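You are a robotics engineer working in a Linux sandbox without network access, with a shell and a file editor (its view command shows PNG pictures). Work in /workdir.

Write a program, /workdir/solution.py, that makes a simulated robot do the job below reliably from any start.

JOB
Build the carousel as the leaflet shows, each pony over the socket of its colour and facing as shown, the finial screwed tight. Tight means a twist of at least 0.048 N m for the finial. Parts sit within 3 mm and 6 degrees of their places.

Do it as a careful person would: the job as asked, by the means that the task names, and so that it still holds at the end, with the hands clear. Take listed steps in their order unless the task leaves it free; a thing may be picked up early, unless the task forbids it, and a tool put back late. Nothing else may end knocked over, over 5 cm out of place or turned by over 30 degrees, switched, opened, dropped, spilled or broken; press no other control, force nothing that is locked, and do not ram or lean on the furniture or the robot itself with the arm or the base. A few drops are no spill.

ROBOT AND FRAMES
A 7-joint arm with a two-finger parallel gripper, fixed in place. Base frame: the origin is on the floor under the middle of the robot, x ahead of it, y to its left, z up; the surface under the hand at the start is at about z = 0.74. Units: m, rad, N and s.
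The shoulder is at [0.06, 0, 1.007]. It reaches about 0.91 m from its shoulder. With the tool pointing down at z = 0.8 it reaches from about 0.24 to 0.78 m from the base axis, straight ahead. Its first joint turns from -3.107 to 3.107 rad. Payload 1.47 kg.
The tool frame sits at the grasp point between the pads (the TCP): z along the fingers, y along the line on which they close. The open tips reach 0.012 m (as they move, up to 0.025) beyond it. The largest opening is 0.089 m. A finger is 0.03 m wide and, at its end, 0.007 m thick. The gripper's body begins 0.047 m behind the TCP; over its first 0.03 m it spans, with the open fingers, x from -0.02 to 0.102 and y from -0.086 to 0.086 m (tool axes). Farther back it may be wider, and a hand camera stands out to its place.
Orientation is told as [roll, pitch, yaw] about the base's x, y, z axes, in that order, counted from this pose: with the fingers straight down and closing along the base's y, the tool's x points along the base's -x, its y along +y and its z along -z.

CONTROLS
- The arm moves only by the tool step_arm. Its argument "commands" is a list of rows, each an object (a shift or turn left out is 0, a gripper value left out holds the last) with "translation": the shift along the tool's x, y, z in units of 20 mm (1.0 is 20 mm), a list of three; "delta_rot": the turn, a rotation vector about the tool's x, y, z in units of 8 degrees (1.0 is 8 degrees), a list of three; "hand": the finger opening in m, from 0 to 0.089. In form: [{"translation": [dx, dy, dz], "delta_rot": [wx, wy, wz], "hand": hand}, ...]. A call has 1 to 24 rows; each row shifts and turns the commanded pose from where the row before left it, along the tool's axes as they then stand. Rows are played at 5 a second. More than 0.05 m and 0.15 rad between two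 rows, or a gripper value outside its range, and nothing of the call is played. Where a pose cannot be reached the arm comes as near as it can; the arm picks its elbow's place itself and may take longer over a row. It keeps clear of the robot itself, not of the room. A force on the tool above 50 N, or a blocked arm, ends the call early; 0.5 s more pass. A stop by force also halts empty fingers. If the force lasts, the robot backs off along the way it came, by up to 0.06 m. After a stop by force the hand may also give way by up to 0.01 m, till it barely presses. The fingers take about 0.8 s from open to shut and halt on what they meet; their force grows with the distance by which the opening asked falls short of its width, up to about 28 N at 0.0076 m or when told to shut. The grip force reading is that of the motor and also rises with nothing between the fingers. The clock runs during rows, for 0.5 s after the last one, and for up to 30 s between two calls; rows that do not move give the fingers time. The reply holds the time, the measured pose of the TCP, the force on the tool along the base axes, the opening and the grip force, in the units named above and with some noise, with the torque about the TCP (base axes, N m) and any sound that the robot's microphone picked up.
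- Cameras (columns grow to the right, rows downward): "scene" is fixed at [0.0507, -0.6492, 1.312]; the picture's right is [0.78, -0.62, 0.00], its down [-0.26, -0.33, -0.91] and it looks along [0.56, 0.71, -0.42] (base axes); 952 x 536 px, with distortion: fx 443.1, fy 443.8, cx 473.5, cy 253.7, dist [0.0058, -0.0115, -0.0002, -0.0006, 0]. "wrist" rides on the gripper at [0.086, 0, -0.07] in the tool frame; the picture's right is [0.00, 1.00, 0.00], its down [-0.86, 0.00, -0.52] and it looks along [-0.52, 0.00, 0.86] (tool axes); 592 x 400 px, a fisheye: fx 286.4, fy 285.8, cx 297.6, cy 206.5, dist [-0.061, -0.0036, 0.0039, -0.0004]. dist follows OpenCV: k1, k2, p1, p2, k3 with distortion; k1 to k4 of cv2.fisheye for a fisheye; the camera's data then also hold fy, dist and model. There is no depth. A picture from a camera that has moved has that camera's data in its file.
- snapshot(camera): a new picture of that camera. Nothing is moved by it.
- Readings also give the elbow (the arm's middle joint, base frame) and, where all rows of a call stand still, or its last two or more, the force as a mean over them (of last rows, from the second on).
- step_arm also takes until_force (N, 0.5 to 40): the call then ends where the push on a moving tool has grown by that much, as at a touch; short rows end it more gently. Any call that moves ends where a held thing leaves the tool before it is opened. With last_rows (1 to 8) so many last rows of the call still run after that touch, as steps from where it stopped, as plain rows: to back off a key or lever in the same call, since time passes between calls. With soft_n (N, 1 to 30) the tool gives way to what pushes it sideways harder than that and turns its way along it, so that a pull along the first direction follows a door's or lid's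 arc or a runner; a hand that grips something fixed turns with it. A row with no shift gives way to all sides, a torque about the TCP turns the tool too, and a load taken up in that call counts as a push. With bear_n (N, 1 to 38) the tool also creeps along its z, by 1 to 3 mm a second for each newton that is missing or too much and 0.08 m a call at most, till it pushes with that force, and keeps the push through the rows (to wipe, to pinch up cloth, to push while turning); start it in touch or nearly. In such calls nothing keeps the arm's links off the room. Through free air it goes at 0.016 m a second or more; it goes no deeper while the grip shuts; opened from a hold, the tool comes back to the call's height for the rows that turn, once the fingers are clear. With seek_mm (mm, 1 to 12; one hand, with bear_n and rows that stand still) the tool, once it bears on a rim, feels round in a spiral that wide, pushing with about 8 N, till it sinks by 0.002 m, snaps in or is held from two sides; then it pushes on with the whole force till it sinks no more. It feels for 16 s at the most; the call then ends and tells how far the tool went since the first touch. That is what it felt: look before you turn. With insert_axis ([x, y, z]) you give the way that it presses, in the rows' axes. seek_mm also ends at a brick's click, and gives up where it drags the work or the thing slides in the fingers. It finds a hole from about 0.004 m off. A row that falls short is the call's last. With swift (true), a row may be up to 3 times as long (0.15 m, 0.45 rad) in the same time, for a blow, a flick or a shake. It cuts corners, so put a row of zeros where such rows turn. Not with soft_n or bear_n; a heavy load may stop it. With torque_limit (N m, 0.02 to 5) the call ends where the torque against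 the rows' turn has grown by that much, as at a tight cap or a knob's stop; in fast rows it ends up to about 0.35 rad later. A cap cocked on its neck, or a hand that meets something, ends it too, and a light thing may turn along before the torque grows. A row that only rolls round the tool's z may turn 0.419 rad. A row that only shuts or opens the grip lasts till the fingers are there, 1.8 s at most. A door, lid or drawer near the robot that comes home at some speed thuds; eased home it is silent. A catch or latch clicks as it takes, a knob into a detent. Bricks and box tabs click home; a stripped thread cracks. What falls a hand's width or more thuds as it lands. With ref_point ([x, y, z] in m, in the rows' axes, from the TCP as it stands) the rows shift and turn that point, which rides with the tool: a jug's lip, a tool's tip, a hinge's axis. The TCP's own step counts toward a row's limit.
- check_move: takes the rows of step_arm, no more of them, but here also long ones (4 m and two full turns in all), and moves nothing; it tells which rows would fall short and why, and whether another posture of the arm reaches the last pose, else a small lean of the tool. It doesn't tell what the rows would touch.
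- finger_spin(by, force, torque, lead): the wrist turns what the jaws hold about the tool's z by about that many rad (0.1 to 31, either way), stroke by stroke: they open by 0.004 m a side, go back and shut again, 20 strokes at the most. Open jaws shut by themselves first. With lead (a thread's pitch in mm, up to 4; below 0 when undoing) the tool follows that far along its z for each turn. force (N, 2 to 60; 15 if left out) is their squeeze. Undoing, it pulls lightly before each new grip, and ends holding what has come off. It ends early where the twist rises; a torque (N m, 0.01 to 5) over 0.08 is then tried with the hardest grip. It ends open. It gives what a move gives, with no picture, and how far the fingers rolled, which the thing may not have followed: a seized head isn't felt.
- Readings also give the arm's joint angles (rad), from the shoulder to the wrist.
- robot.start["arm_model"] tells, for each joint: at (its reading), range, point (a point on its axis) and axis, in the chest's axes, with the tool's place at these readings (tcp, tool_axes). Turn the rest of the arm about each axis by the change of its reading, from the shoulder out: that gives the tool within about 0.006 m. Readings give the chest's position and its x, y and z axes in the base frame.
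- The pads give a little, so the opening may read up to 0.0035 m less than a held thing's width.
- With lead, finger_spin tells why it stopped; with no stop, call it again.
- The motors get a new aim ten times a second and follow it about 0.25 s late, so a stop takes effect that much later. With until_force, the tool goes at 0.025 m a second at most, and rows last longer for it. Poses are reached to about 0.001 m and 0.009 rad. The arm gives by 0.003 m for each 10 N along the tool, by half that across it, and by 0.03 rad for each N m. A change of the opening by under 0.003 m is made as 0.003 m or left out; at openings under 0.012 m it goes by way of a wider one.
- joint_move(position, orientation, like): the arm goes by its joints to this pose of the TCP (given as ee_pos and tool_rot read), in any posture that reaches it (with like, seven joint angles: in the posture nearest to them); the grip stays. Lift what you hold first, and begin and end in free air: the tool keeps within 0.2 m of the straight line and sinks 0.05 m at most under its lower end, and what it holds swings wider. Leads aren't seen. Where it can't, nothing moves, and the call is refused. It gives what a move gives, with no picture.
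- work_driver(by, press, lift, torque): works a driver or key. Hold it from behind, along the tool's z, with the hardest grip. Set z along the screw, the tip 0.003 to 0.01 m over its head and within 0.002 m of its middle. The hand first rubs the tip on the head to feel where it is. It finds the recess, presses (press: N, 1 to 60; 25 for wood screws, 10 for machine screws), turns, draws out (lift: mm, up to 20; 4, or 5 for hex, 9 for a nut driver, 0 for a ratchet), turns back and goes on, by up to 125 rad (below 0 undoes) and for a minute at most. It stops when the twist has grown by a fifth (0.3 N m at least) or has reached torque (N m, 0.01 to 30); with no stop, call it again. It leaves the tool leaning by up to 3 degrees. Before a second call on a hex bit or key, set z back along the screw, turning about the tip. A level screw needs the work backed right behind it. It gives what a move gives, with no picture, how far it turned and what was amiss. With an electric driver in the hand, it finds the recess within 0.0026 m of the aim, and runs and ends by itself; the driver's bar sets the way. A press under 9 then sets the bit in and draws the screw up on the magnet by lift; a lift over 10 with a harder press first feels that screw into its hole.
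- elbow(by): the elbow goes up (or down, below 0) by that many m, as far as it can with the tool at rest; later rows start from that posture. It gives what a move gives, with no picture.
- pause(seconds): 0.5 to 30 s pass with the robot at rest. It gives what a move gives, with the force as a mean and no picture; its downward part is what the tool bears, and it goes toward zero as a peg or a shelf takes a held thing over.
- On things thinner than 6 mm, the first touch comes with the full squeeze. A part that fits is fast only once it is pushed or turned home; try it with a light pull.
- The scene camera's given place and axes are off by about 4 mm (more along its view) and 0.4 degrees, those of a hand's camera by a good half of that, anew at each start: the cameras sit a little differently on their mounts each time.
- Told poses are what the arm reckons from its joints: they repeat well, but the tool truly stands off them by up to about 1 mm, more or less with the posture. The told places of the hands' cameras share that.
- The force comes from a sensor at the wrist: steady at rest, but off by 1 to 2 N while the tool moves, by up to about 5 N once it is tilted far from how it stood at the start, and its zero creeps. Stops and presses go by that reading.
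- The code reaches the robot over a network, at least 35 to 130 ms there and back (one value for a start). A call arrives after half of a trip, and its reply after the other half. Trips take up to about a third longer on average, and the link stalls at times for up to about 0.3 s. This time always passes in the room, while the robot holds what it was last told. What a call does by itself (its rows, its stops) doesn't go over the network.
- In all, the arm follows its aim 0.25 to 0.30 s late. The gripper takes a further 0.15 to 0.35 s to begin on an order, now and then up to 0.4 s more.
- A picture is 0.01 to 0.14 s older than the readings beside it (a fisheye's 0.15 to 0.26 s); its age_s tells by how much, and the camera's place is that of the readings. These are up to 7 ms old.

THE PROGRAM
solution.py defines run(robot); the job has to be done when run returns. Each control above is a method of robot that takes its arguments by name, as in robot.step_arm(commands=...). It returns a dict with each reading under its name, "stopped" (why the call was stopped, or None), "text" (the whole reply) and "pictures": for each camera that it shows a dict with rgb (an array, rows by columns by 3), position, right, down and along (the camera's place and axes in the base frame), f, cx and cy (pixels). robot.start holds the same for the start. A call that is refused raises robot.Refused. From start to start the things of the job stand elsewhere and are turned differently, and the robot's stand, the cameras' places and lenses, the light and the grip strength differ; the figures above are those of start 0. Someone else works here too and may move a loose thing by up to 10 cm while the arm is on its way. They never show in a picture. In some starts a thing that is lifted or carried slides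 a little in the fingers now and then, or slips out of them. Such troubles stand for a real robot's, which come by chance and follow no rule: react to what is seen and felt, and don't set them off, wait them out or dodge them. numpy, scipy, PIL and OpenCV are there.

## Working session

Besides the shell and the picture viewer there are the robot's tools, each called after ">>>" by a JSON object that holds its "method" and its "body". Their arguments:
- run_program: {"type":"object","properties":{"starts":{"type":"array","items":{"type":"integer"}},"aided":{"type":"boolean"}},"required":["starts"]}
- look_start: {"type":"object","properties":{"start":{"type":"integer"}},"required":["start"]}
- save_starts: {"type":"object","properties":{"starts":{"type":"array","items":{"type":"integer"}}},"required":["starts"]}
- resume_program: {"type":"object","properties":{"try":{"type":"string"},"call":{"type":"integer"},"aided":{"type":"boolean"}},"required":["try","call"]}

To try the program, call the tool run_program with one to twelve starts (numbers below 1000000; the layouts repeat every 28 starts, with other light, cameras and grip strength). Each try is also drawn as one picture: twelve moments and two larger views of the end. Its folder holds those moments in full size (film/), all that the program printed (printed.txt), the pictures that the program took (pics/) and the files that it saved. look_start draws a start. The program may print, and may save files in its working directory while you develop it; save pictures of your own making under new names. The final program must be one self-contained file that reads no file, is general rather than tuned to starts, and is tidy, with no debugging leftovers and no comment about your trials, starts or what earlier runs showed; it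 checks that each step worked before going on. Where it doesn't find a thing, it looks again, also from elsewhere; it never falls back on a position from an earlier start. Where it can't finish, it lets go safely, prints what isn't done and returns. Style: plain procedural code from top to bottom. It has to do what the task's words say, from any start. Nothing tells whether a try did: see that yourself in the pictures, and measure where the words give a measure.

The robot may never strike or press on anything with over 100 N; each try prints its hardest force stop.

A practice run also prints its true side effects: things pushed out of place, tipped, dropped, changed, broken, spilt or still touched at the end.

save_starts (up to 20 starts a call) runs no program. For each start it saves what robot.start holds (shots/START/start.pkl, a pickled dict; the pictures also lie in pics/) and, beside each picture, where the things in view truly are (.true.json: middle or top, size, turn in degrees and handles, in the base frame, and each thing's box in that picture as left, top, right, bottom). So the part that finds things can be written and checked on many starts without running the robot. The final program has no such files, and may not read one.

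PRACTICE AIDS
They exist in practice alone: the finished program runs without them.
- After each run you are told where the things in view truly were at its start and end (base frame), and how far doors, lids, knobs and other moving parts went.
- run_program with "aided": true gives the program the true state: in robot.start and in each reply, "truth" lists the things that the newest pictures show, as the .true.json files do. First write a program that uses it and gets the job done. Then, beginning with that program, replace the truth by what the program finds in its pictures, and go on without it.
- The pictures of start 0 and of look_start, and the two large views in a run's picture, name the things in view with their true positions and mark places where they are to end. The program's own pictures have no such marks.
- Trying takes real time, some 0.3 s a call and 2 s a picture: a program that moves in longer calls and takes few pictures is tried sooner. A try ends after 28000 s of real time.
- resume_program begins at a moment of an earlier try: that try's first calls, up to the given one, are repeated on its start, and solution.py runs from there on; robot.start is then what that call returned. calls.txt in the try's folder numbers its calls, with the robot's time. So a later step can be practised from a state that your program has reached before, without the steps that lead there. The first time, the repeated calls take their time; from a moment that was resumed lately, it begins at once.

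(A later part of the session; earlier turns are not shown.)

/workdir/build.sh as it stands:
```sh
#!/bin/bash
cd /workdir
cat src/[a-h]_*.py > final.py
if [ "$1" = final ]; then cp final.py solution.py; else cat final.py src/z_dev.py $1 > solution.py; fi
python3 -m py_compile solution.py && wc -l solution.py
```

```bash
cd /workdir && cat src/h_build.py
```

```text
# ---------------------------------------------------------------- handling

def grasp(part, plan):
    """Looks at the part from close by, and shuts the fingers on it."""
    part['pose'] = plan['pose']
    set_fingers(plan['open'])
    views = []
    if plan['take'][2, 0] < -0.2:
        views.append(look_at(part['pose'][:3, 3], 0.2, yaw_of(plan['take']), (15, 0, 30)))
    travel(shift(z=RISE) @ plan['take'])
    views.append(look())
    if not measure(part.get('on') or part, views) or shown(part, views[-1:], part['pose']) < 0.15:
        T, score = find(part, views, True)
        part.update(pose=T if score > 0.5 else None, on=None)
        raise RuntimeError('it is not where it was')
    take = part['pose'] @ back(plan['pose']) @ plan['take']
    if follow([stand_off(take, 0.04, plan['width'])]) and not follow([take], 5 * MM, until_force=6):
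        follow([shift(z=0.7 * MM) @ S['aim']])
    if np.linalg.norm(S['aim'][:3, 3] - take[:3, 3]) > 3.5 * MM:
        raise RuntimeError('the hand met something')
    set_fingers(0)
    if abs(S['opening'] - plan['width'] + MM) > 4 * MM:
        set_fingers(plan['width'] + RELEASE)
        follow([stand_off(take, 0.04, plan['width'])], 0.02)
        raise RuntimeError('the fingers missed it')
    grip = back(S['tool']) @ part['pose'] @ plan['tipped']
    grip[1, 3] = (back(take) @ part['pose'] @ plan['tipped'])[1, 3]
    S.update({'held': [(shape_of(part), grip)], 'in hand': part, 'width': S['opening']})
    part.update(pose=None, on=None)


def pick(part, plan):
    grasp(part, plan)
    take = S['aim']
    if not (follow([shift(z=0.02) @ take], 5 * MM) and follow([shift(z=RISE) @ take])):
        raise RuntimeError('it does not come free')


def check_hold(view):
    """Measures how the part lies in the fingers, and tells how far it has slid down in them."""
    shape, grip = S['held'][0]
    kind, T = S['in hand']['kind'], view['tool'] @ grip
    across = unit(np.cross(view['tool'][:3, 1], T[:3, 2]))
    axes = np.column_stack([across, np.cross(T[:3, 2], across), T[:3, 2]])
    spin = {'deck': 0.1, 'column': 0.05, 'roof': 0.05}.get(kind, 0.002)
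    swing = 0.002 if kind in ROUND else 0.02
    slack = [0.7 * MM, 0.3 * MM, MM, 0.004, swing, spin]
    pads = carry(view['tool'], np.array([0, 0, 0.015]))
    best = -1
    for sunk in range(0, 22, 3) if kind != 'ring' else (0,):
        slid, share, _ = fit([view], shape, shift(z=-sunk * MM) @ T, slack, bodies(), (14, 8, 4, 2, 2), axes, pads)
        if share - 0.15 * bool(sunk) > best:
            best, S['held'] = share - 0.15 * bool(sunk), [(shape, back(view['tool']) @ slid)]
    return T[2, 3] - (view['tool'] @ S['held'][0][1])[2, 3]


def let_go(rise):
    """Opens the fingers and lifts the hand off."""
    S['held'] = []
    set_fingers(S['width'] + MM + RELEASE)
    away = stand_off(S['aim'], 0.04, S['width'])
    follow([away, shift(z=max(S['aim'][2, 3] + rise - away[2, 3], 0)) @ away], 0.02)


def awkward(part, spots):
    """How badly a part would lie at these spots: too near or far, close to other things, or near the table's edge."""
    gaps = cdist(spots, room(without=[part])[::3, :2]).min(1) - max(p['radius'] for p in shape_of(part))
    outside = (spots @ S['ground'][:, :2].T + S['ground'][:, 2]).max(1)
    reach = np.abs(np.linalg.norm(spots - SHOULDER[:2], axis=1) - 0.48)
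    costs = reach + 5 * (np.maximum(0.08 - gaps, 0) + np.maximum(outside, 0) + np.maximum(reach - 0.17, 0))
    return costs, (gaps > 0.02) & (outside < 0.02)


def free_spots(part):
    """Places among the parts on the table that are free and easy to reach, the best first."""
    r, a = (v.ravel() for v in np.meshgrid(np.arange(0.34, 0.66, 0.02), np.arange(-60, 120, 3) * DEG))
    spots = SHOULDER[:2] + np.column_stack([r * np.cos(a), r * np.sin(a)])
    costs, free = awkward(part, spots)
    start = S['aim'] if part['pose'] is None else part['pose']
    best = []
    for i in np.argsort(costs + 0.2 * np.linalg.norm(spots - start[:2, 3], axis=1)):
        if len(best) < 3 and free[i] and all(np.linalg.norm(spots[i] - other) > 0.07 for other in best):
            best.append(spots[i])
    return best


def put_down(seat, drop=0):
    """Sets the held part on the table, or lets it go just above."""
    travel(shift(z=0.03) @ seat @ back(S['held'][0][1]))
    check_hold(look())
    follow([shift(z=0 if drop else -6 * MM) @ seat @ back(S['held'][0][1])], 1.6 * MM, until_force=3)
    let_go(RISE)
    S['in hand']['pose'] = shift(z=-drop) @ seat


def on_its_back(part):
    return family(part['kind']) == 'pony' and lean_of(part['pose']) > 120 * DEG


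def moves(part, P, spots):
    """Grips that take a part from P to one of the spots: first those that set it upright, then the others."""
    lying = shift(-P[0, 3], -P[1, 3], -height_of(shape_of(part), P)) @ P
    around = [turn(z=a * DEG) for a in range(0, 360, 30)]
    poses = [] if part['kind'] == 'pole' else [[shift(z=TABLE) @ T for T in around[:1 if part['kind'] in ROUND else None]]]
    if lean_of(P) > 20 * DEG:
        poses.append([T @ lying for T in around])
    for seats in ([shift(*spot) @ T for T in turned] for turned in poses for spot in spots):
        while seats and (plan := choose_grip(part, P, seats, RISE, False)):
            yield plan
            del seats[plan['choice']]


def stage(part, serves=lambda T: True):
    """Moves a part to a free place, if possible to one that serves for what comes next. False if it can't."""
    plans = moves(part, part['pose'], free_spots(part))
    first = None if on_its_back(part) else next(plans, None)
    if first:
        plan = next((plan for plan in chain([first], plans) if serves(shift(z=-plan['slide']) @ plan['rest'])), first)
        pick(part, plan)
        put_down(plan['rest'], plan['slide'])
    return bool(first)


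def strokes(part):
    """Where the fingertips could start to push the part into the open, and which way; the best first."""
    shape, P, points = shape_of(part), part['pose'], room(without=[part])
    skin = np.vstack([carry(P, p['skin']) for p in shape])
    middle, low = skin.mean(0), skin[:, 2].min()
    height = low + (24 if on_its_back(part) else 3) * MM
    found = []
    for way in lathe([(1, 0)], 24):
        way, across = np.array(way), np.cross((0, 0, 1), way)
        if min(clearance(shape, shift(*way * STROKE * t) @ P, points) for t in (0.2, 0.45, 0.7, 1)) < -MM:
            continue
        cost = awkward(part, (middle + way * STROKE)[None, :2])[0][0] - on_its_back(part) * abs(way @ P[:3, 1])
        along, aside = (skin - middle) @ way, (skin - middle) @ across
        for offset in (0, 0.7 * aside.min(), 0.7 * aside.max()):
            start = middle + offset * across + (along[np.abs(aside - offset) < 18 * MM].min() - 14 * MM) * way
            found.append((cost + 3 * abs(offset), (*start[:2], height), way))
    return [stroke[1:] for stroke in sorted(found, key=lambda stroke: stroke[0])]


def rake(part):
    """Pushes a part with the shut fingertips to where it can be gripped. False if there is no room for that."""
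    points, others = room(), room(without=[part])
    for start, way in strokes(part):
        poses = [shift(*start) @ aim(yaw * DEG, tilt * DEG) @ shift(13 * MM * np.sign(tilt), 0, -finger_reach(0))
                 for yaw in range(0, 360, 20) for tilt in (0, 20, 40, -20)]
        poses = [T for T in poses if abs(T[:3, 1] @ way) > 0.5 or T[:3, 2] @ way < -0.3]
        i = stance(poses, RISE, 0, (0,), points, AMPLE)[1]
        stroke = [] if i is None else between(poses[i], shift(*way * (STROKE + 7 * MM)) @ poses[i], 0.01)
        if stroke and inverse(stroke)[1].max() < 1 and all(hand_gap(hand_shape(0), T, others) > MARGIN for T in stroke):
            set_fingers(0)
            travel(shift(z=RISE) @ poses[i])
            follow([poses[i]], 5 * MM, until_force=5)
            follow([shift(*way * (STROKE + 7 * MM)) @ S['aim']], 3 * MM, until_force=5)
            follow([shift(*-way * 4 * MM) @ S['aim'], shift(*-way * 4 * MM + (0, 0, RISE)) @ S['aim']], 0.02)
            part['pose'] = None
            return True
    return False


def make_room(part):
    """Gets a part that can't be gripped into the open, or else takes its nearest loose neighbour away."""
    if rake(part):
        raise RuntimeError('it had to be pushed into the open')
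    skin = np.vstack([carry(part['pose'], p['skin']) for p in shape_of(part)])
    loose = [(clearance(shape_of(other), other['pose'], skin), i) for i, other in enumerate(S['parts'])
             if other is not part and other['pose'] is not None and not other.get('on') and family(other['kind']) in GRIPS]
    if not any(stage(S['parts'][i]) for gap, i in sorted(loose) if gap < 0.03):
        raise RuntimeError('there is no way to take it')


def free_hand():
    """Gets the hand empty and into free air, whatever it was doing."""
    for _ in range(10):
        if leeway(S['aim'], room()) > 0.012 or not follow([raised(S['aim'], S['aim'][2, 3] + 0.02)], 5 * MM, until_force=10):
            break
    if S['held']:
        part, grip = S['in hand'], S['held'][0][1]
        rests_ = rests(part['kind'], part['kind'] == 'pole')[:1]
        seats = [shift(*spot) @ turn(z=a * DEG) @ rest for spot in free_spots(part) for a in range(0, 360, 30)
                 for rest in rests_]
        if part['kind'] == 'pole':
            seats = [seat @ turn(z=a * DEG) for seat in seats for a in range(0, 360, 15)]
        i = stance([seat @ back(grip) for seat in seats], RISE, S['width'], (RELEASE,), room(), AMPLE)[1]
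        if i is None:
            let_go(RISE)
        else:
            put_down(seats[i])


# ---------------------------------------------------------------- assembling

def mounted(kind, socket):
    return next((part for part in S['parts'] if part.get('step') == (kind, socket)), None)


def seat_of(kind, socket):
    """Where a part sits when it is mounted, and where it first meets the rod, the socket or the pole."""
    base = S['base']['pose']
    if kind == 'deck':
        base = base @ turn(z=bearing(base[:3, 3]) + DECK_YAW - yaw_of(base))
    if socket is None:
        return base @ shift(z=ON_ROD[kind] * MM), base @ shift(z=ROD_TOP * MM)
    base = base @ turn(z=socket * 90 * DEG) @ shift(SOCKET_RADIUS) @ turn(z=90 * DEG)
    if kind == 'pole':
        return base @ shift(z=SOCKET_FLOOR * MM), base @ shift(z=SOCKET_TOP * MM)
    top = frame(base[:3, :3], carry(mounted('pole', socket)['pose'], np.array([0, 0, LENGTHS['pole'] * MM])))
    if family(kind) == 'pony':
        return base @ shift(z=(SOCKET_TOP + LENGTHS[SOCKETS[socket][2]] - BELLY) * MM), top @ shift(z=-BELLY * MM)
    return base @ shift(z=SOCKET_TOP * MM), top


def tool_for(seat, plan):
    """The tool pose near the planned one that puts the held part on the seat."""
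    grip = S['held'][0][1]
    if family(S['in hand']['kind']) != 'pony':
        seat = seat @ turn(z=yaw_of(back(seat) @ plan['goal'] @ grip))
    return seat @ back(grip)


def sight_pole(socket):
    """Looks at a mounted pole from two sides, to tell where its top is."""
    outward = yaw_of(S['base']['pose']) + socket * 90 * DEG
    point = carry(seat_of('pole', socket)[0], np.array([0, 0, 0.07]))
    sides = sorted((outward - 45 * DEG, outward + 45 * DEG), key=lambda yaw: abs(wrap(yaw - yaw_of(S['aim']))))
    views = [look_at(point, 0.19, yaw, (-10, 0, 15)) for yaw in sides]
    if not measure(S['base'], views):
        raise RuntimeError('the carousel is not where it was')
    measure_pole(mounted('pole', socket), seat_of('pole', socket)[0], views)


def line_up(kind, socket, plan):
    """Brings the held part over its way in, and measures both of them there."""
    travel(shift(z=HOVER) @ tool_for(seat_of(kind, socket)[1], plan))
    view = look()
    if check_hold(view) > 5 * MM and kind != 'pole':
        raise RuntimeError('it has slid in the fingers')
    if shown(S['base'], [view], S['base']['pose']) < 0.15:
        raise RuntimeError('the carousel is not where it was')
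    measure(S['base'], [view], [0.3 * MM, 0.3 * MM, 0.1 * MM, 0, 0, 0.01 * (S['base']['kind'] == 'base')])


def thread(kind, socket, plan):
    """Feels for the way in, first at the entry and then in rings round it; gives the offset that worked."""
    on_pole = socket is not None and kind != 'pole'
    rings = ((0, 2), (2, 6)) if on_pole else ((0, 1), (2.2, 6), (4.4, 11))
    for radius, angle in [(r * MM, a * 2 * np.pi / count) for r, count in rings for a in range(count)]:
        aside = shift(radius * np.cos(angle), radius * np.sin(angle))
        entry = aside @ tool_for(seat_of(kind, socket)[1], plan)
        follow([shift(z=S['aim'][2, 3] - entry[2, 3]) @ entry])
        follow([shift(z=-9 * MM) @ entry], 1.6 * MM, until_force=3)
        if S['aim'][2, 3] < entry[2, 3] - 5.5 * MM:
            return aside
        follow([shift(z=(HOVER if on_pole else 5 * MM)) @ S['aim']])
        if on_pole:
            sight_pole(socket)
            line_up(kind, socket, plan)
    raise RuntimeError('it finds no way in')


def lower(kind, goal):
    """Lowers a threaded part to the goal; the parts that would drag the light foot along are not pressed."""
    if goal[2, 3] + 4 * MM > S['aim'][2, 3] or follow([shift(z=4 * MM) @ goal], 5 * MM, until_force=8):
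        follow([shift(z=(0.5 if kind in ('ring', 'deck') else -3) * MM) @ goal], 1.2 * MM, until_force=3)


def screw_down(seat):
    """Turns the finial, which stands on the rod between the fingers, till it stops twice at the twist asked for."""
    S['held'] = []
    stops = 0
    for _ in range(14):
        reply = S['robot'].finger_spin(by=2 * np.pi, force=15, torque=TWIST, lead=PITCH)
        heard(reply)
        stops = stops + 1 if 'torque asked' in (reply.get('stopped') or '') else 0
        S['aim'] = S['tool']
        follow([shift(z=max(S['tool'][2, 3] - seat[2, 3], 0)) @ seat])
        if stops > 1:
            break
    S['tight'] = stops > 1
    follow([shift(z=RISE) @ S['aim']], 0.02)


def confirm(part, kind, socket):
    """Looks from up to three sides whether the part is on its seat, and notes it as mounted if it sits right."""
    base, shape = S['base'], shape_of(part)
    side = yaw_of(S['tool']) if socket is None else yaw_of(base['pose']) + socket * 90 * DEG
    for turned in (0, 70, -70):
        part['pose'] = seat_of(kind, socket)[0]
        view = look_at(carry(part['pose'], shape[0]['centre']), 0.22, side + turned * DEG, (-10, 5, 20))
        part['pose'] = None
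        measure(base, [view])
        seat = seat_of(kind, socket)[0]
        if kind == 'pole':
            T, share, count = seat, measure_pole(part, seat, [view]), 100
        else:
            poses = [seat @ shift(z=-TABLE + rise * MM) @ T for T in rests(kind, False)
                     for rise in ((0, 4, 8) if kind == 'finial' else (0,))]
            T = max(poses, key=lambda T: likeness([view], [view['clear']], shape, T))
            T, share, count = fit([view], shape, T, [0.4 * MM, 0.4 * MM, 2 * MM, 0.005, 0.005, 0.3 * (kind not in ROUND)],
                                  bodies())
        off = back(seat) @ T
        if count > 15 and share > 0.4 and np.linalg.norm(off[:3, 3]) < (10 if kind == 'finial' else 3) * MM:
            part['pose'] = seat @ shift(z=off[2, 3] * (kind == 'finial')) @ turn(z=yaw_of(off))
            if kind == 'deck':
                base.update(kind='base', pose=part['pose'] @ shift(z=-ON_ROD['deck'] * MM))
                part['pose'] = None
            if {'pony': abs(yaw_of(off)) < 4 * DEG, 'finial': S['tight'] and off[2, 3] < 2.5 * MM}.get(family(kind), True):
                part.update(step=(kind, socket), on=base)
            return True
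    part['pose'] = None
    return False


def plan_for(spare, seat, lift):
    """One of the spare parts and a grip that takes it to the seat; the part is first moved if there is none."""
    def serves(T):
        if part['kind'] == 'pole' or lean_of(T) < 20 * DEG:
            return choose_grip(part, T, [seat], lift, True)
        return choose_grip(part, T, [shift(*T[:2, 3], TABLE) @ turn(z=a * DEG) for a in range(0, 360, 30)], RISE, False)

    for _ in range(5):
        for part in spare:
            plan = choose_grip(part, part['pose'], [seat], lift, True)
            if plan:
                return part, plan
        spare = spare[1:] + spare[:1]
        part = spare[0]
        if not stage(part, serves):
            make_room(part)
    raise RuntimeError('there is no grip that serves')


def mount(kind, socket):
    """Fetches a part and puts it on; one that is already on its rod or pole is only turned."""
    spare = [part for part in parts_of(kind) if 'step' not in part and part['pose'] is not None]
    if not spare:
        raise RuntimeError('it is nowhere to be seen')
    if socket is not None and kind != 'pole':
        sight_pole(socket)
    seat, entry = seat_of(kind, socket)
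    threaded = np.linalg.norm(spare[0]['pose'][:3, 3] - seat[:3, 3]) < 12 * MM
    part, plan = plan_for(spare, seat, entry[2, 3] - seat[2, 3] + HOVER)
    if threaded:
        grasp(part, plan)
    else:
        pick(part, plan)
        line_up(kind, socket, plan)
    if kind == 'finial':
        seat, entry = (tool_for(T, plan) for T in seat_of(kind, socket))
        if not threaded:
            follow([shift(z=S['aim'][2, 3] - entry[2, 3]) @ entry])
            follow([shift(z=-8 * MM) @ entry], MM, until_force=2)
        screw_down(seat)
    else:
        aside = np.eye(4) if threaded else thread(kind, socket, plan)
        lower(kind, aside @ shift(z=plan['slide']) @ tool_for(seat_of(kind, socket)[0], plan))
        let_go(entry[2, 3] + HOVER + 0.01 - (S['aim'] @ S['held'][0][1])[2, 3])
    if not confirm(part, kind, socket):
        raise RuntimeError('it is not on its seat')


def recover(kind, socket):
    """Frees the hand and finds out how things stand now."""
    free_hand()
    lost = [part for part in parts_of(kind) if part['pose'] is None and 'step' not in part]
    near = np.linalg.norm(S['aim'][:2, 3] - seat_of(kind, socket)[0][:2, 3]) < 0.08
    if not (lost and near and confirm(lost[0], kind, socket)):
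        restock()


def attempt(name, work, *step):
    """Does a piece of work, and tells whether it went without a setback."""
    try:
        work(*step)
    except (RuntimeError, S['robot'].Refused) as trouble:
        print(f'{name}: {trouble}')
        return False
    return True


def run(robot):
    S.update({'robot': robot, 'hands': {}, 'held': [], 'parts': [], 'shapes': part_shapes(),
              'camera error': np.eye(4), 'tight': False})
    heard(robot.start)
    S['aim'] = S['tool']
    if not any(attempt('taking stock', take_stock) for _ in range(3)):
        print('Nothing is built: the parts were not found.')
        return
    for i, (kind, socket) in enumerate(STEPS):
        for _ in range(ATTEMPTS):
            if not mounted(kind, socket) and not attempt(kind, mount, kind, socket):
                attempt(kind, recover, kind, socket)
        if not mounted(kind, socket):
            attempt('letting go', free_hand)
            print('Not mounted:', ', '.join(name for name, _ in STEPS[i:]))
            return
    print('The carousel is built and the finial is tight.')
```

```bash
cd /workdir && ./build.sh && cat sm.py && cat slips.py && nproc && free -g | head -2
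```

```text
1568 solution.py
import sys,re,glob
for d in sorted(glob.glob('/workdir/runs/%s_start*'%sys.argv[1])):
    L=open(d+'/log.txt').read().splitlines(); step=''; out=[]; hops=0
    for l in L:
        if l.startswith('STEP'):
            if hops: out.append('%s hops%d'%(step,hops))
            step=' '.join(l.split()[1:-3]).replace(' None',''); hops=0
        if re.match(r'  #\d+ step \d+ 3 ',l) and float(re.search(r'e \(\S+ \S+ (\S+)\)',l)[1])>5.5 and int(l.split()[2])>9 and 'finial' not in step: hops+=1
        if l.startswith('!!!'): out.append(l[4:70])
        if 'SOUND' in l and 'thud' not in l: out.append(l.strip()[:50])
        if 'stageplan tilt' in l: out.append('stage '+step)
        if 'Error' in l: out.append(l[:100])
    print(d.split('/')[-1],L[-1][4:],'|',' | '.join(out))
import glob,re,pickle,sys,numpy as np
for d in sorted(glob.glob('/workdir/runs/0*_start*')):
    if int(d.split('/')[-1][:3])<int(sys.argv[1]): continue
    try: L=open(d+'/log.txt').read().splitlines()
    except: continue
    calls={int(l.split()[0]):float(l.split()[1]) for l in open(d+'/calls.txt') if l[0].isdigit()}; out=[]; lastm=0; holds=0
    for i,l in enumerate(L):
        m=re.match(r'  #(\d+) measure (?!base|foot)',l)
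        if m: lastm=int(m[1])
        if l.startswith('STEP'): n0=int(re.search(r'#(\d+)',l)[1])
        if ' hold ' in l:
            holds+=1; dz=np.linalg.norm([float(x) for x in re.search(r' d \((.*?)\)',l)[1].split()])
            if dz>4.5: out.append('slide %.0f'%dz)
        if l.startswith('!!!') and 'slipped' in l:
            n=int(l.split()[1][1:]); m=re.search(r'#%d .* at \((.*?)\).*?(row \d+|$)'%n,L[i-1]+L[i-2]); b=pickle.load(open(d+'/state_%d.pkl'%n0,'rb'))['base']['pose'][:2,3]*1000
            p=np.array([float(x) for x in m[1].split()]) if m else np.zeros(3)
            out.append('%s +%dcalls z%.0f base%.0f'%(l.split()[2],n-lastm,p[2],np.linalg.norm(p[:2]-b)))
    if holds>3: print(d.split('/')[-1],holds,' | '.join(out))
2
               total        used        free      shared  buff/cache   available
Mem:               3           0           3           0           0           3
```

>>> {"method": "run_program", "body": {"starts": [22,0,6,7,8,10], "aided": true}}

```text
start 22: the program ran to its end; ended at 1573 s after 761 calls; force stops 0; side effects: none; picture: runs/016_start22/film.png
truly, at the start (base frame, m): carousel foot middle [0.417, 0.072, 0.84], turned -177.0 degrees; bearing ring middle [0.421, -0.135, 0.744], turned 119.0 degrees; carousel deck middle [0.609, 0.313, 0.757], turned -175.0 degrees; carousel pole middle [0.642, -0.126, 0.797], turned -93.0 degrees; short bead middle [0.377, -0.259, 0.746], turned 86.0 degrees; wooden pony middle [0.539, -0.103, 0.768], turned -106.0 degrees; carousel pole middle [0.64, -0.17, 0.797], turned -93.0 degrees; long bead middle [0.693, -0.076, 0.754], turned -43.0 degrees; wooden pony middle [0.5, -0.257, 0.768], turned -61.0 degrees; carousel pole middle [0.637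, -0.214, 0.797], turned -93.0 degrees; short bead middle [0.584, -0.08, 0.746], turned 87.0 degrees; wooden pony middle [0.641, 0.147, 0.768], turned 164.0 degrees; carousel pole middle [0.635, -0.257, 0.797], turned -93.0 degrees; long bead middle [0.552, 0.01, 0.754], turned 33.0 degrees; wooden pony middle [0.539, -0.381, 0.768], turned 147.0 degrees; striped column middle [0.66, 0.439, 0.781], turned 148.0 degrees
truly, at the end (base frame, m): carousel foot middle [0.415, 0.071, 0.84], turned -178.0 degrees; carousel deck middle [0.415, 0.071, 0.783], turned 55.0 degrees; wooden pony middle [0.446, 0.119, 0.813], turned 144.0 degrees; carousel pole middle [0.369, 0.104, 0.827], turned 113.0 degrees; long bead middle [0.369, 0.104, 0.801], turned -70.0 degrees; wooden pony middle [0.368, 0.101, 0.829], turned -126.0 degrees; carousel pole middle [0.447, 0.117, 0.827], turned 71.0 degrees; wooden pony middle [0.385, 0.024, 0.813], turned -35.0 degrees; long bead middle [0.461, 0.04, 0.801], turned -20.0 degrees; striped column middle [0.415, 0.071, 0.841], turned 5.0 degrees; striped canopy middle [0.415, 0.071, 0.908], turned 3.0 degrees; finial middle [0.415, 0.071, 0.948], turned 65.0 degrees
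pole: it slipped from the fingers
pink pony: it slipped from the fingers
green pony: it slipped from the fingers
The carousel is built and the finial is tight.

start 0: the program ran to its end; ended at 1468 s after 689 calls; force stops 0; side effects: none; picture: runs/016_start0/film.png
truly, at the start (base frame, m): carousel foot middle [0.475, -0.046, 0.84], turned 177.0 degrees; bearing ring middle [0.643, 0.067, 0.744], turned 26.0 degrees; carousel deck middle [0.656, 0.293, 0.757], turned 166.0 degrees; carousel pole middle [0.582, -0.204, 0.797], turned -97.0 degrees; short bead middle [0.467, -0.373, 0.746], turned 71.0 degrees; wooden pony middle [0.324, -0.283, 0.768], turned 97.0 degrees; carousel pole middle [0.577, -0.247, 0.797], turned -97.0 degrees; long bead middle [0.644, -0.204, 0.754], turned -9.0 degrees; wooden pony middle [0.616, -0.084, 0.768], turned -61.0 degrees; carousel pole middle [0.571, -0.291, 0.797], turned -97.0 degrees; short bead middle [0.395, -0.327, 0.746], turned 172.0 degrees; wooden pony middle [0.297, -0.126, 0.768], turned 118.0 degrees; carousel pole middle [0.566, -0.335, 0.797], turned -97.0 degrees; long bead middle [0.271, -0.273, 0.754], turned -180.0 degrees; wooden pony middle [0.707, -0.388, 0.768], turned 44.0 degrees; striped column middle [0.512, 0.252, 0.781], turned -144.0 degrees
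truly, at the end (base frame, m): carousel foot middle [0.475, -0.046, 0.84], turned 173.0 degrees; carousel deck middle [0.474, -0.046, 0.783], turned 24.0 degrees; carousel pole middle [0.425, -0.072, 0.827], turned -68.0 degrees; short bead middle [0.526, -0.023, 0.793], turned 106.0 degrees; wooden pony middle [0.524, -0.02, 0.813], turned 114.0 degrees; long bead middle [0.452, 0.005, 0.801], turned -5.0 degrees; wooden pony middle [0.45, 0.004, 0.829], turned -156.0 degrees; short bead middle [0.424, -0.07, 0.793], turned -130.0 degrees; wooden pony middle [0.425, -0.074, 0.813], turned -65.0 degrees; carousel pole middle [0.498, -0.097, 0.827], turned -78.0 degrees; long bead middle [0.498, -0.097, 0.801], turned -14.0 degrees; wooden pony middle [0.501, -0.096, 0.829], turned 23.0 degrees; striped column middle [0.474, -0.046, 0.841], turned -168.0 degrees; striped canopy middle [0.475, -0.046, 0.908], turned 175.0 degrees; finial middle [0.475, -0.046, 0.948], turned -25.0 degrees; leaflet middle [0.808, -0.068, 0.873], turned -85.0 degrees
deck: it has slid in the fingers
The carousel is built and the finial is tight.

start 6: the program ran to its end; ended at 1350 s after 662 calls; force stops 0; side effects: none; picture: runs/016_start6/film.png
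truly, at the start (base frame, m): carousel foot middle [0.393, 0.385, 0.84], turned -50.0 degrees; bearing ring middle [0.177, 0.324, 0.744], turned -138.0 degrees; carousel deck middle [0.289, 0.629, 0.757], turned -132.0 degrees; carousel pole middle [0.598, 0.294, 0.797], turned -49.0 degrees; short bead middle [0.531, 0.106, 0.746], turned -34.0 degrees; wooden pony middle [0.511, 0.213, 0.768], turned 106.0 degrees; carousel pole middle [0.627, 0.261, 0.797], turned -49.0 degrees; long bead middle [0.446, 0.112, 0.754], turned -117.0 degrees; wooden pony middle [0.153, 0.478, 0.768], turned 118.0 degrees; carousel pole middle [0.656, 0.228, 0.797], turned -49.0 degrees; short bead middle [0.445, 0.586, 0.746], turned -60.0 degrees; wooden pony middle [0.398, 0.186, 0.768], turned 92.0 degrees; carousel pole middle [0.685, 0.194, 0.797], turned -49.0 degrees; long bead middle [0.73, 0.234, 0.754], turned -129.0 degrees; wooden pony middle [0.329, 0.257, 0.768], turned -43.0 degrees; striped column middle [0.169, 0.785, 0.781], turned -130.0 degrees
truly, at the end (base frame, m): carousel foot middle [0.393, 0.384, 0.84], turned -54.0 degrees; carousel deck middle [0.393, 0.384, 0.783], turned -97.0 degrees; carousel pole middle [0.4, 0.44, 0.827], turned -146.0 degrees; long bead middle [0.337, 0.391, 0.801], turned -42.0 degrees; wooden pony middle [0.397, 0.44, 0.813], turned 172.0 degrees; carousel pole middle [0.337, 0.391, 0.827], turned -18.0 degrees; wooden pony middle [0.337, 0.389, 0.829], turned -97.0 degrees; striped canopy middle [0.393, 0.384, 0.908], turned -7.0 degrees; finial middle [0.393, 0.384, 0.948], turned -66.0 degrees; leaflet middle [0.544, 0.69, 0.873], turned -39.0 degrees; pole stand middle [0.641, 0.244, 0.752], turned -49.0 degrees
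ring: the fingers missed it
The carousel is built and the finial is tight.

start 7: the program ran to its end; ended at 1324 s after 639 calls; force stops 0; side effects: none; picture: runs/016_start7/film.png
truly, at the start (base frame, m): carousel foot middle [0.488, 0.356, 0.84], turned -47.0 degrees; bearing ring middle [0.328, 0.172, 0.744], turned -160.0 degrees; carousel deck middle [0.307, 0.47, 0.757], turned -25.0 degrees; carousel pole middle [0.572, 0.239, 0.797], turned -46.0 degrees; short bead middle [0.561, 0.009, 0.746], turned -158.0 degrees; wooden pony middle [0.466, 0.04, 0.768], turned -178.0 degrees; carousel pole middle [0.602, 0.208, 0.797], turned -46.0 degrees; long bead middle [0.652, 0.028, 0.754], turned -7.0 degrees; wooden pony middle [0.78, 0.167, 0.768], turned 16.0 degrees; carousel pole middle [0.633, 0.176, 0.797], turned -46.0 degrees; short bead middle [0.382, 0.207, 0.746], turned 52.0 degrees; wooden pony middle [0.714, -0.033, 0.768], turned 5.0 degrees; carousel pole middle [0.663, 0.144, 0.797], turned -46.0 degrees; long bead middle [0.499, -0.048, 0.754], turned 113.0 degrees; wooden pony middle [0.42, 0.239, 0.768], turned -23.0 degrees; striped column middle [0.452, 0.587, 0.781], turned -170.0 degrees
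truly, at the end (base frame, m): carousel foot middle [0.486, 0.358, 0.84], turned -50.0 degrees; carousel deck middle [0.486, 0.358, 0.783], turned -105.0 degrees; short bead middle [0.471, 0.304, 0.793], turned -64.0 degrees; wooden pony middle [0.474, 0.304, 0.813], turned -16.0 degrees; carousel pole middle [0.54, 0.345, 0.827], turned -17.0 degrees; long bead middle [0.432, 0.373, 0.801], turned 20.0 degrees; wooden pony middle [0.541, 0.348, 0.829], turned 75.0 degrees; carousel pole middle [0.471, 0.304, 0.827], turned 30.0 degrees; wooden pony middle [0.497, 0.414, 0.813], turned 165.0 degrees; long bead middle [0.54, 0.344, 0.801], turned 128.0 degrees; wooden pony middle [0.432, 0.371, 0.829], turned -105.0 degrees; striped column middle [0.486, 0.358, 0.841], turned 116.0 degrees; striped canopy middle [0.486, 0.358, 0.908], turned -109.0 degrees; finial middle [0.486, 0.358, 0.948], turned -157.0 degrees; leaflet middle [0.732, 0.481, 0.873], turned -41.0 degrees; pole stand middle [0.617, 0.191, 0.752], turned -46.0 degrees
The carousel is built and the finial is tight.

start 8: the program ran to its end; ended at 1403 s after 655 calls; force stops 0; side effects: none; picture: runs/016_start8/film.png
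truly, at the start (base frame, m): carousel foot middle [0.486, 0.024, 0.84], turned 3.0 degrees; bearing ring middle [0.375, 0.181, 0.744], turned -161.0 degrees; carousel deck middle [0.551, 0.264, 0.757], turned -146.0 degrees; carousel pole middle [0.618, -0.119, 0.797], turned -90.0 degrees; short bead middle [0.714, -0.239, 0.746], turned -110.0 degrees; wooden pony middle [0.489, -0.209, 0.768], turned 120.0 degrees; carousel pole middle [0.618, -0.163, 0.797], turned -90.0 degrees; long bead middle [0.669, -0.066, 0.754], turned -98.0 degrees; wooden pony middle [0.451, -0.344, 0.768], turned -46.0 degrees; carousel pole middle [0.618, -0.207, 0.797], turned -90.0 degrees; short bead middle [0.37, -0.134, 0.746], turned -2.0 degrees; wooden pony middle [0.294, 0.041, 0.768], turned 89.0 degrees; carousel pole middle [0.618, -0.251, 0.797], turned -90.0 degrees; long bead middle [0.615, -0.005, 0.754], turned -3.0 degrees; wooden pony middle [0.532, -0.345, 0.768], turned 28.0 degrees; striped column middle [0.657, 0.441, 0.781], turned 9.0 degrees
truly, at the end (base frame, m): carousel foot middle [0.483, 0.023, 0.84], turned -1.0 degrees; carousel deck middle [0.483, 0.023, 0.783], turned -156.0 degrees; carousel pole middle [0.534, 0.044, 0.827], turned -69.0 degrees; wooden pony middle [0.432, -0.003, 0.813], turned -67.0 degrees; long bead middle [0.46, 0.074, 0.801], turned 147.0 degrees; wooden pony middle [0.533, 0.048, 0.813], turned 113.0 degrees; carousel pole middle [0.46, 0.074, 0.827], turned -80.0 degrees; wooden pony middle [0.457, 0.073, 0.829], turned -156.0 degrees; striped column middle [0.483, 0.023, 0.841], turned 36.0 degrees; striped canopy middle [0.483, 0.023, 0.908], turned 145.0 degrees; finial middle [0.483, 0.023, 0.948], turned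 155.0 degrees; pole stand middle [0.618, -0.185, 0.752], turned -90.0 degrees; leaflet middle [0.833, 0.038, 0.873], turned -102.0 degrees
roof: it slipped from the fingers
roof: the arm was stopped on its way
roof: it is nowhere to be seen
The carousel is built and the finial is tight.

start 10: the program ran to its end; ended at 1502 s after 749 calls; force stops 0; side effects: none; picture: runs/016_start10/film.png
truly, at the start (base frame, m): carousel foot middle [0.392, -0.016, 0.84], turned -163.0 degrees; bearing ring middle [0.606, 0.236, 0.744], turned 43.0 degrees; carousel deck middle [0.427, 0.219, 0.757], turned -162.0 degrees; carousel pole middle [0.594, -0.113, 0.797], turned -107.0 degrees; short bead middle [0.642, -0.299, 0.746], turned 73.0 degrees; wooden pony middle [0.39, -0.355, 0.768], turned 97.0 degrees; carousel pole middle [0.581, -0.155, 0.797], turned -107.0 degrees; long bead middle [0.613, -0.045, 0.754], turned -174.0 degrees; wooden pony middle [0.369, -0.183, 0.768], turned -179.0 degrees; carousel pole middle [0.568, -0.197, 0.797], turned -107.0 degrees; short bead middle [0.603, 0.031, 0.746], turned 69.0 degrees; wooden pony middle [0.334, -0.318, 0.768], turned 74.0 degrees; carousel pole middle [0.555, -0.239, 0.797], turned -107.0 degrees; long bead middle [0.724, -0.223, 0.754], turned -100.0 degrees; wooden pony middle [0.441, -0.302, 0.768], turned -100.0 degrees; striped column middle [0.711, 0.326, 0.781], turned 133.0 degrees
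truly, at the end (base frame, m): carousel foot middle [0.392, -0.013, 0.84], turned -167.0 degrees; carousel deck middle [0.393, -0.013, 0.783], turned -162.0 degrees; wooden pony middle [0.341, -0.033, 0.813], turned -71.0 degrees; wooden pony middle [0.445, 0.008, 0.813], turned 106.0 degrees; carousel pole middle [0.375, 0.041, 0.827], turned 65.0 degrees; long bead middle [0.376, 0.041, 0.801], turned 65.0 degrees; wooden pony middle [0.372, 0.04, 0.829], turned -162.0 degrees; striped column middle [0.393, -0.013, 0.841], turned -169.0 degrees; striped canopy middle [0.393, -0.013, 0.908], turned -42.0 degrees; finial middle [0.392, -0.013, 0.948], turned -38.0 degrees; pole stand middle [0.575, -0.176, 0.752], turned -107.0 degrees
green pony: it slipped from the fingers
roof: it is not where it was
roof: it slipped from the fingers
roof: it slipped from the fingers
The carousel is built and the finial is tight.
```

```bash
cd /workdir && python3 sm.py 016; grep -n -B12 -A25 'roof it slipped' runs/016_start8/log.txt | cut -c1-220 | head -70; echo; grep -n -B10 -A3 'fingers missed' runs/016_start6/log.txt | cut -c1-200
```

```text
016_start0 t=1468 real=2043 mounted 17 | #108 deck it has slid in the fingers | deck hops1 | stage purple pony 0 | purple pony 0 hops1 | stage yellow pony 3 | stage yellow pony 3 | yellow pony 3 hops1
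016_start10 t=1502 real=1993 mounted 17 | pole 1 hops1 | #464 green pony it slipped from the fingers | #590 roof it is not where it was | #626 roof it slipped from the fingers | #662 roof it slipped from the fingers
016_start22 t=1573 real=2022 mounted 17 | #153 pole it slipped from the fingers | #450 pink pony it slipped from the fingers | stage pink pony 1 | stage pink pony 1 | pink pony 1 hops2 | #570 green pony it slipped from the fingers
016_start6 t=1350 real=1873 mounted 17 | #70 ring the fingers missed it | pole 3 hops1 | stage yellow pony 3 | yellow pony 3 hops1
016_start7 t=1324 real=1894 mounted 17 | pole 3 hops1 | stage pink pony 1 | stage pink pony 1 | pink pony 1 hops1 | stage green pony 2 | green pony 2 hops1
016_start8 t=1402 real=1916 mounted 17 | stage yellow pony 3 | yellow pony 3 hops1 | #549 roof it slipped from the fingers | #550 roof the arm was stopped on its way | #550 roof it is nowhere to be seen | stage finial
126-  #514 measure base True 0.83 205 d (-0.1 -0.2 -0.0) -0.3 err(0.6 -0.9 0.4) tilt 0/0.0
127-  #514 confirm 0.83 112 d (0.7 -0.9 -1.4) yaw -1.8 err(0.5 -1.9 -0.9) tilt 0/0.2 dyaw -1
128-STEP column None #514 t=971 real=1026
129-  plan tilt 20 slide 15 org (-24 -0 83) j7 (0.1 -1.3) 1.9s
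130-  #519 measure column True 0.89 108 d (1.3 1.3 0.0) -0.2 err(1.6 -0.9 0.6) tilt 0/0.0
131-  #529 hold 0.83/0.87 138 d (-1.5 0.6 -0.1) (1.5 0.1 -3.7) w 30.0 err(1.3 -0.6 0.2) tilt 0/0.2
132-  #529 measure base True 0.78 143 d (0.1 0.4 0.0) 0.1 err(0.6 -0.4 0.4) tilt 0/0.0
133-  #539 measure base True 0.86 181 d (-0.3 -0.5 0.0) 0.6 err(0.3 -1.0 0.4) tilt 0/0.0
134-  #539 confirm 0.95 85 d (0.1 0.0 -1.1) yaw 10.8 err(0.5 -0.9 -0.7) tilt 0/0.1
135-STEP roof None #539 t=1020 real=1108
136-  plan tilt 0 slide 0 org (0 0 56) j7 (0.2 1.4) 1.2s
137-  #544 measure roof True 0.96 519 d (-0.1 0.1 -0.1) -0.2 
138:!!! #549 roof it slipped from the fingers
139-STEP roof None #549 t=1039 real=1125
140-  #550 step 24  at (435 508 856) e (36.0 847.9 -204.0) F (0.2 -0.3 -0.3) w 0.0  stopped in row 1: the held thing left the tool; the commanded pose is now the measured one
141-!!! #550 roof the arm was stopped on its way
142-STEP roof None #550 t=1040 real=1126
143-!!! #550 roof it is nowhere to be seen
144-STEP roof None #550 t=1040 real=1126
145-  #575 search ~base 0.59 | base 0.57(483 22 740)0 | ~rack 0.89 | rack 0.89(618 -186 740)0 | ~finial 0.86 | roof 0.83(431 513 740)0
146-STEP roof None #575 t=1078 real=1165
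147-  plan tilt 0 slide 0 org (0 -0 56) j7 (-0.1 1.4) 0.4s
148-  #580 measure roof True 0.95 526 d (-0.5 0.6 -0.1) -0.2 
149-  #591 hold 0.87/0.87 493 d (0.6 0.3 0.6) (0.0 -0.3 -0.0) w 28.9 
150-  #591 measure base True 0.61 38 d (0.0 -0.0 0.0) 0.0 err(0.7 -1.4 0.4) tilt 0/0.0
151-  #594 step 9 8 at (484 22 988) e (0.5 -0.3 44.5) F (-0.8 -0.3 -1.2) w 28.9  stopped in row 3: the force on
152-  #600 measure base False 0.42 175 d (-0.2 0.7 0.0) -4.0 err(0.5 -0.7 0.4) tilt 0/0.0
153-  #600 confirm 0.92 471 d (-0.4 0.2 -0.2) yaw 1.1 
154-STEP finial None #600 t=1127 real=1222
155-  plan none 0.0s
156-  stageplan tilt 25 slide 0 org (-10 0 27) j7 (0.6 -2.4) 0.8s
157-  #605 measure finial True 0.92 51 d (-0.3 0.4 -0.0) -0.0 
158-  #616 hold 0.89/0.92 64 d (-0.2 0.3 -0.1) (-0.0 -0.0 -0.0) w 26.1 
159-  #617 step 23 3 at (490 215 769) e (0.9 -0.3 6.1) F (-0.3 -0.3 0.3) w 26.1  stopped in row 22: the force o
160-  plan tilt 0 slide 0 org (0 0 29) j7 (-0.1 0.1) 0.3s
161-  #624 measure finial True 0.98 57 d (1.1 -0.9 0.0) -0.0 
162-  #634 hold 0.78/0.80 76 d (0.1 0.6 0.2) (-0.0 -0.0 0.0) w 25.7 
163-  #634 measure base True 0.83 29 d (0.2 0.0 0.0) -0.0 err(0.9 -1.4 0.4) tilt 0/0.0

1-  #27 search foot 0.95 | roof 0.78 | deck 0.79 | leaflet 0.55 | full ra 0.79 | column 0.67 | purple  0.74 | pink po 0.87 | green p 0.81 | yellow  0.81 | finial 0.75 | long be 0.76 | short b 0.86 | l
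2-cam (-0.3 -1.6 -0.5) (-2.1 -2.3 -1.6)
3-  #56 measure deck True 0.86 832 d (-0.3 -0.2 0.0) 0.1 err(-0.1 -0.1 0.0) tilt 0/0.0
4-  #56 measure foot True 0.99 468 d (-0.4 -0.2 0.1) 0.0 err(-0.1 -0.4 0.6) tilt 0/0.0
5-STEP ring None #56 t=100 real=77
6-  plan tilt -40 slide 0 org (14 0 24) j7 (-0.0 -0.7) 3.7s
7-  #65 measure ring True 0.87 178 d (0.1 1.0 -0.1) 0.0 err(-0.4 1.0 -0.1) tilt 0/0.0
8:!!! #70 ring the fingers missed it
9-STEP ring None #70 t=127 real=97
10-  #96 search ~foot 0.95 | foot 0.95(393 385 740)0 | ~roof 0.79 | ~deck 0.81 | ~rack 0.80 | rack 0.80(642 244 740)0 | ~column 0.65 | ~purple 0.77 | ~pink p 0.87 | ~green  0.78 | ~yellow 0.81 | ~fini
11-STEP ring None #96 t=166 real=124
```

View /workdir/runs/016_start8/film.png

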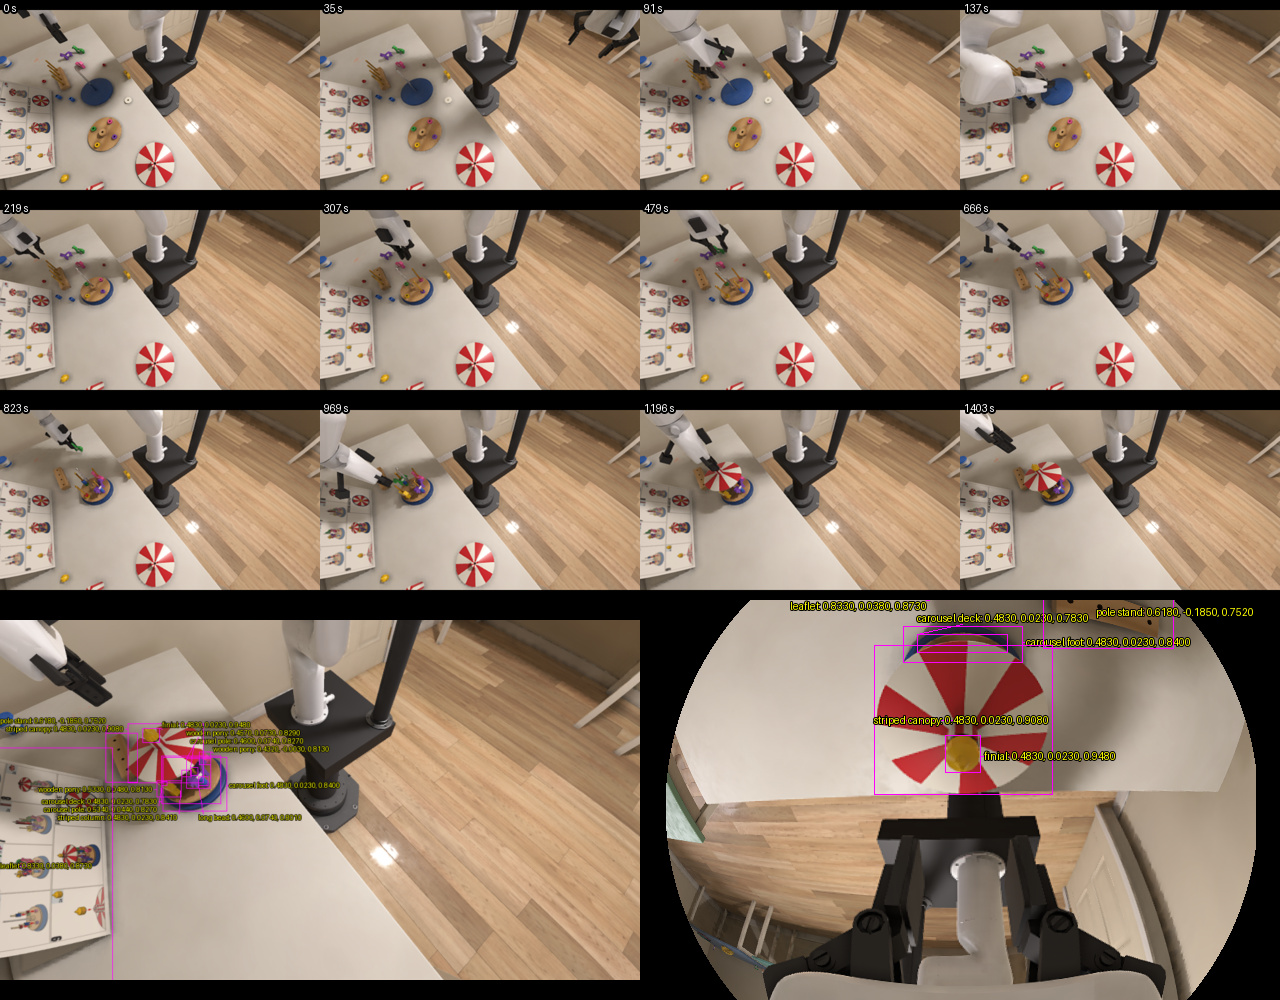

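```bash
cd /workdir && sed -n 66,73p runs/016_start6/calls.txt | cut -c1-200; sed -n 11,22p runs/016_start6/log.txt | cut -c1-200; echo; for d in runs/016_start*; do awk '/^STEP/{s=$2" "$3} / step [0-9]+ (8|6|10|5) /{print FILENAME, s, $0}' $d/log.txt | cut -c6-150; done; grep -c SOUND runs/016*/log.txt
```

```text
66 120.2 s step_arm
67 122.6 s step_arm
68 124.2 s step_arm
69 126.0 s step_arm
70 127.2 s step_arm
71 133.6 s step_arm
72 139.0 s step_arm
73 140.0 s step_arm
STEP ring None #96 t=166 real=124
  plan tilt -40 slide 0 org (14 -0 24) j7 (-0.1 -0.7) 3.5s
  #105 measure ring True 0.87 178 d (-0.5 1.2 -0.1) 0.0 err(0.3 0.8 -0.0) tilt 0/0.0
  #115 hold 0.35/0.35 93 d (0.2 -0.1 0.1) (0.0 -0.0 -0.0) w 38.0 err(-0.6 0.4 -0.0) tilt 0/0.2
  #115 measure foot True 1.00 51 d (0.1 -0.2 0.0) -0.0 err(0.5 -0.7 0.6) tilt 0/0.0
  #126 measure foot True 0.97 118 d (0.5 -0.4 0.0) 0.0 err(-0.0 -0.1 0.6) tilt 0/0.0
  #126 confirm 1.00 44 d (-0.2 0.2 -2.7) yaw 0.0 err(-0.2 0.1 -2.4) tilt 0/0.1
STEP deck None #126 t=221 real=170
  plan tilt -40 slide 0 org (17 0 33) j7 (1.1 0.6) 2.7s
  #136 measure deck True 0.77 567 d (-0.4 -0.2 0.1) -0.1 err(-0.3 -0.1 0.1) tilt 0/0.0
  #146 hold 0.40/0.43 354 d (0.1 -0.4 -0.0) (-0.3 -0.3 -0.4) w 32.8 err(0.1 0.2 0.2) tilt 0/0.2
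  #146 measure foot True 1.00 50 d (-0.4 0.3 0.0) -0.0 err(-0.4 0.2 0.7) tilt 0/0.0

016_start22/log.txt pole 1   #186 step 9 6 at (546 144 768) e (0.1 -0.3 1.9) F (-0.2 -0.3 0.6) w 25.8  stopped in row 9: the force on
016_start8/log.txt roof None   #594 step 9 8 at (484 22 988) e (0.5 -0.3 44.5) F (-0.8 -0.3 -1.2) w 28.9  stopped in row 3: the force on
runs/016_start0/log.txt:0
runs/016_start10/log.txt:1
runs/016_start22/log.txt:2
runs/016_start6/log.txt:0
runs/016_start7/log.txt:0
runs/016_start8/log.txt:0
```

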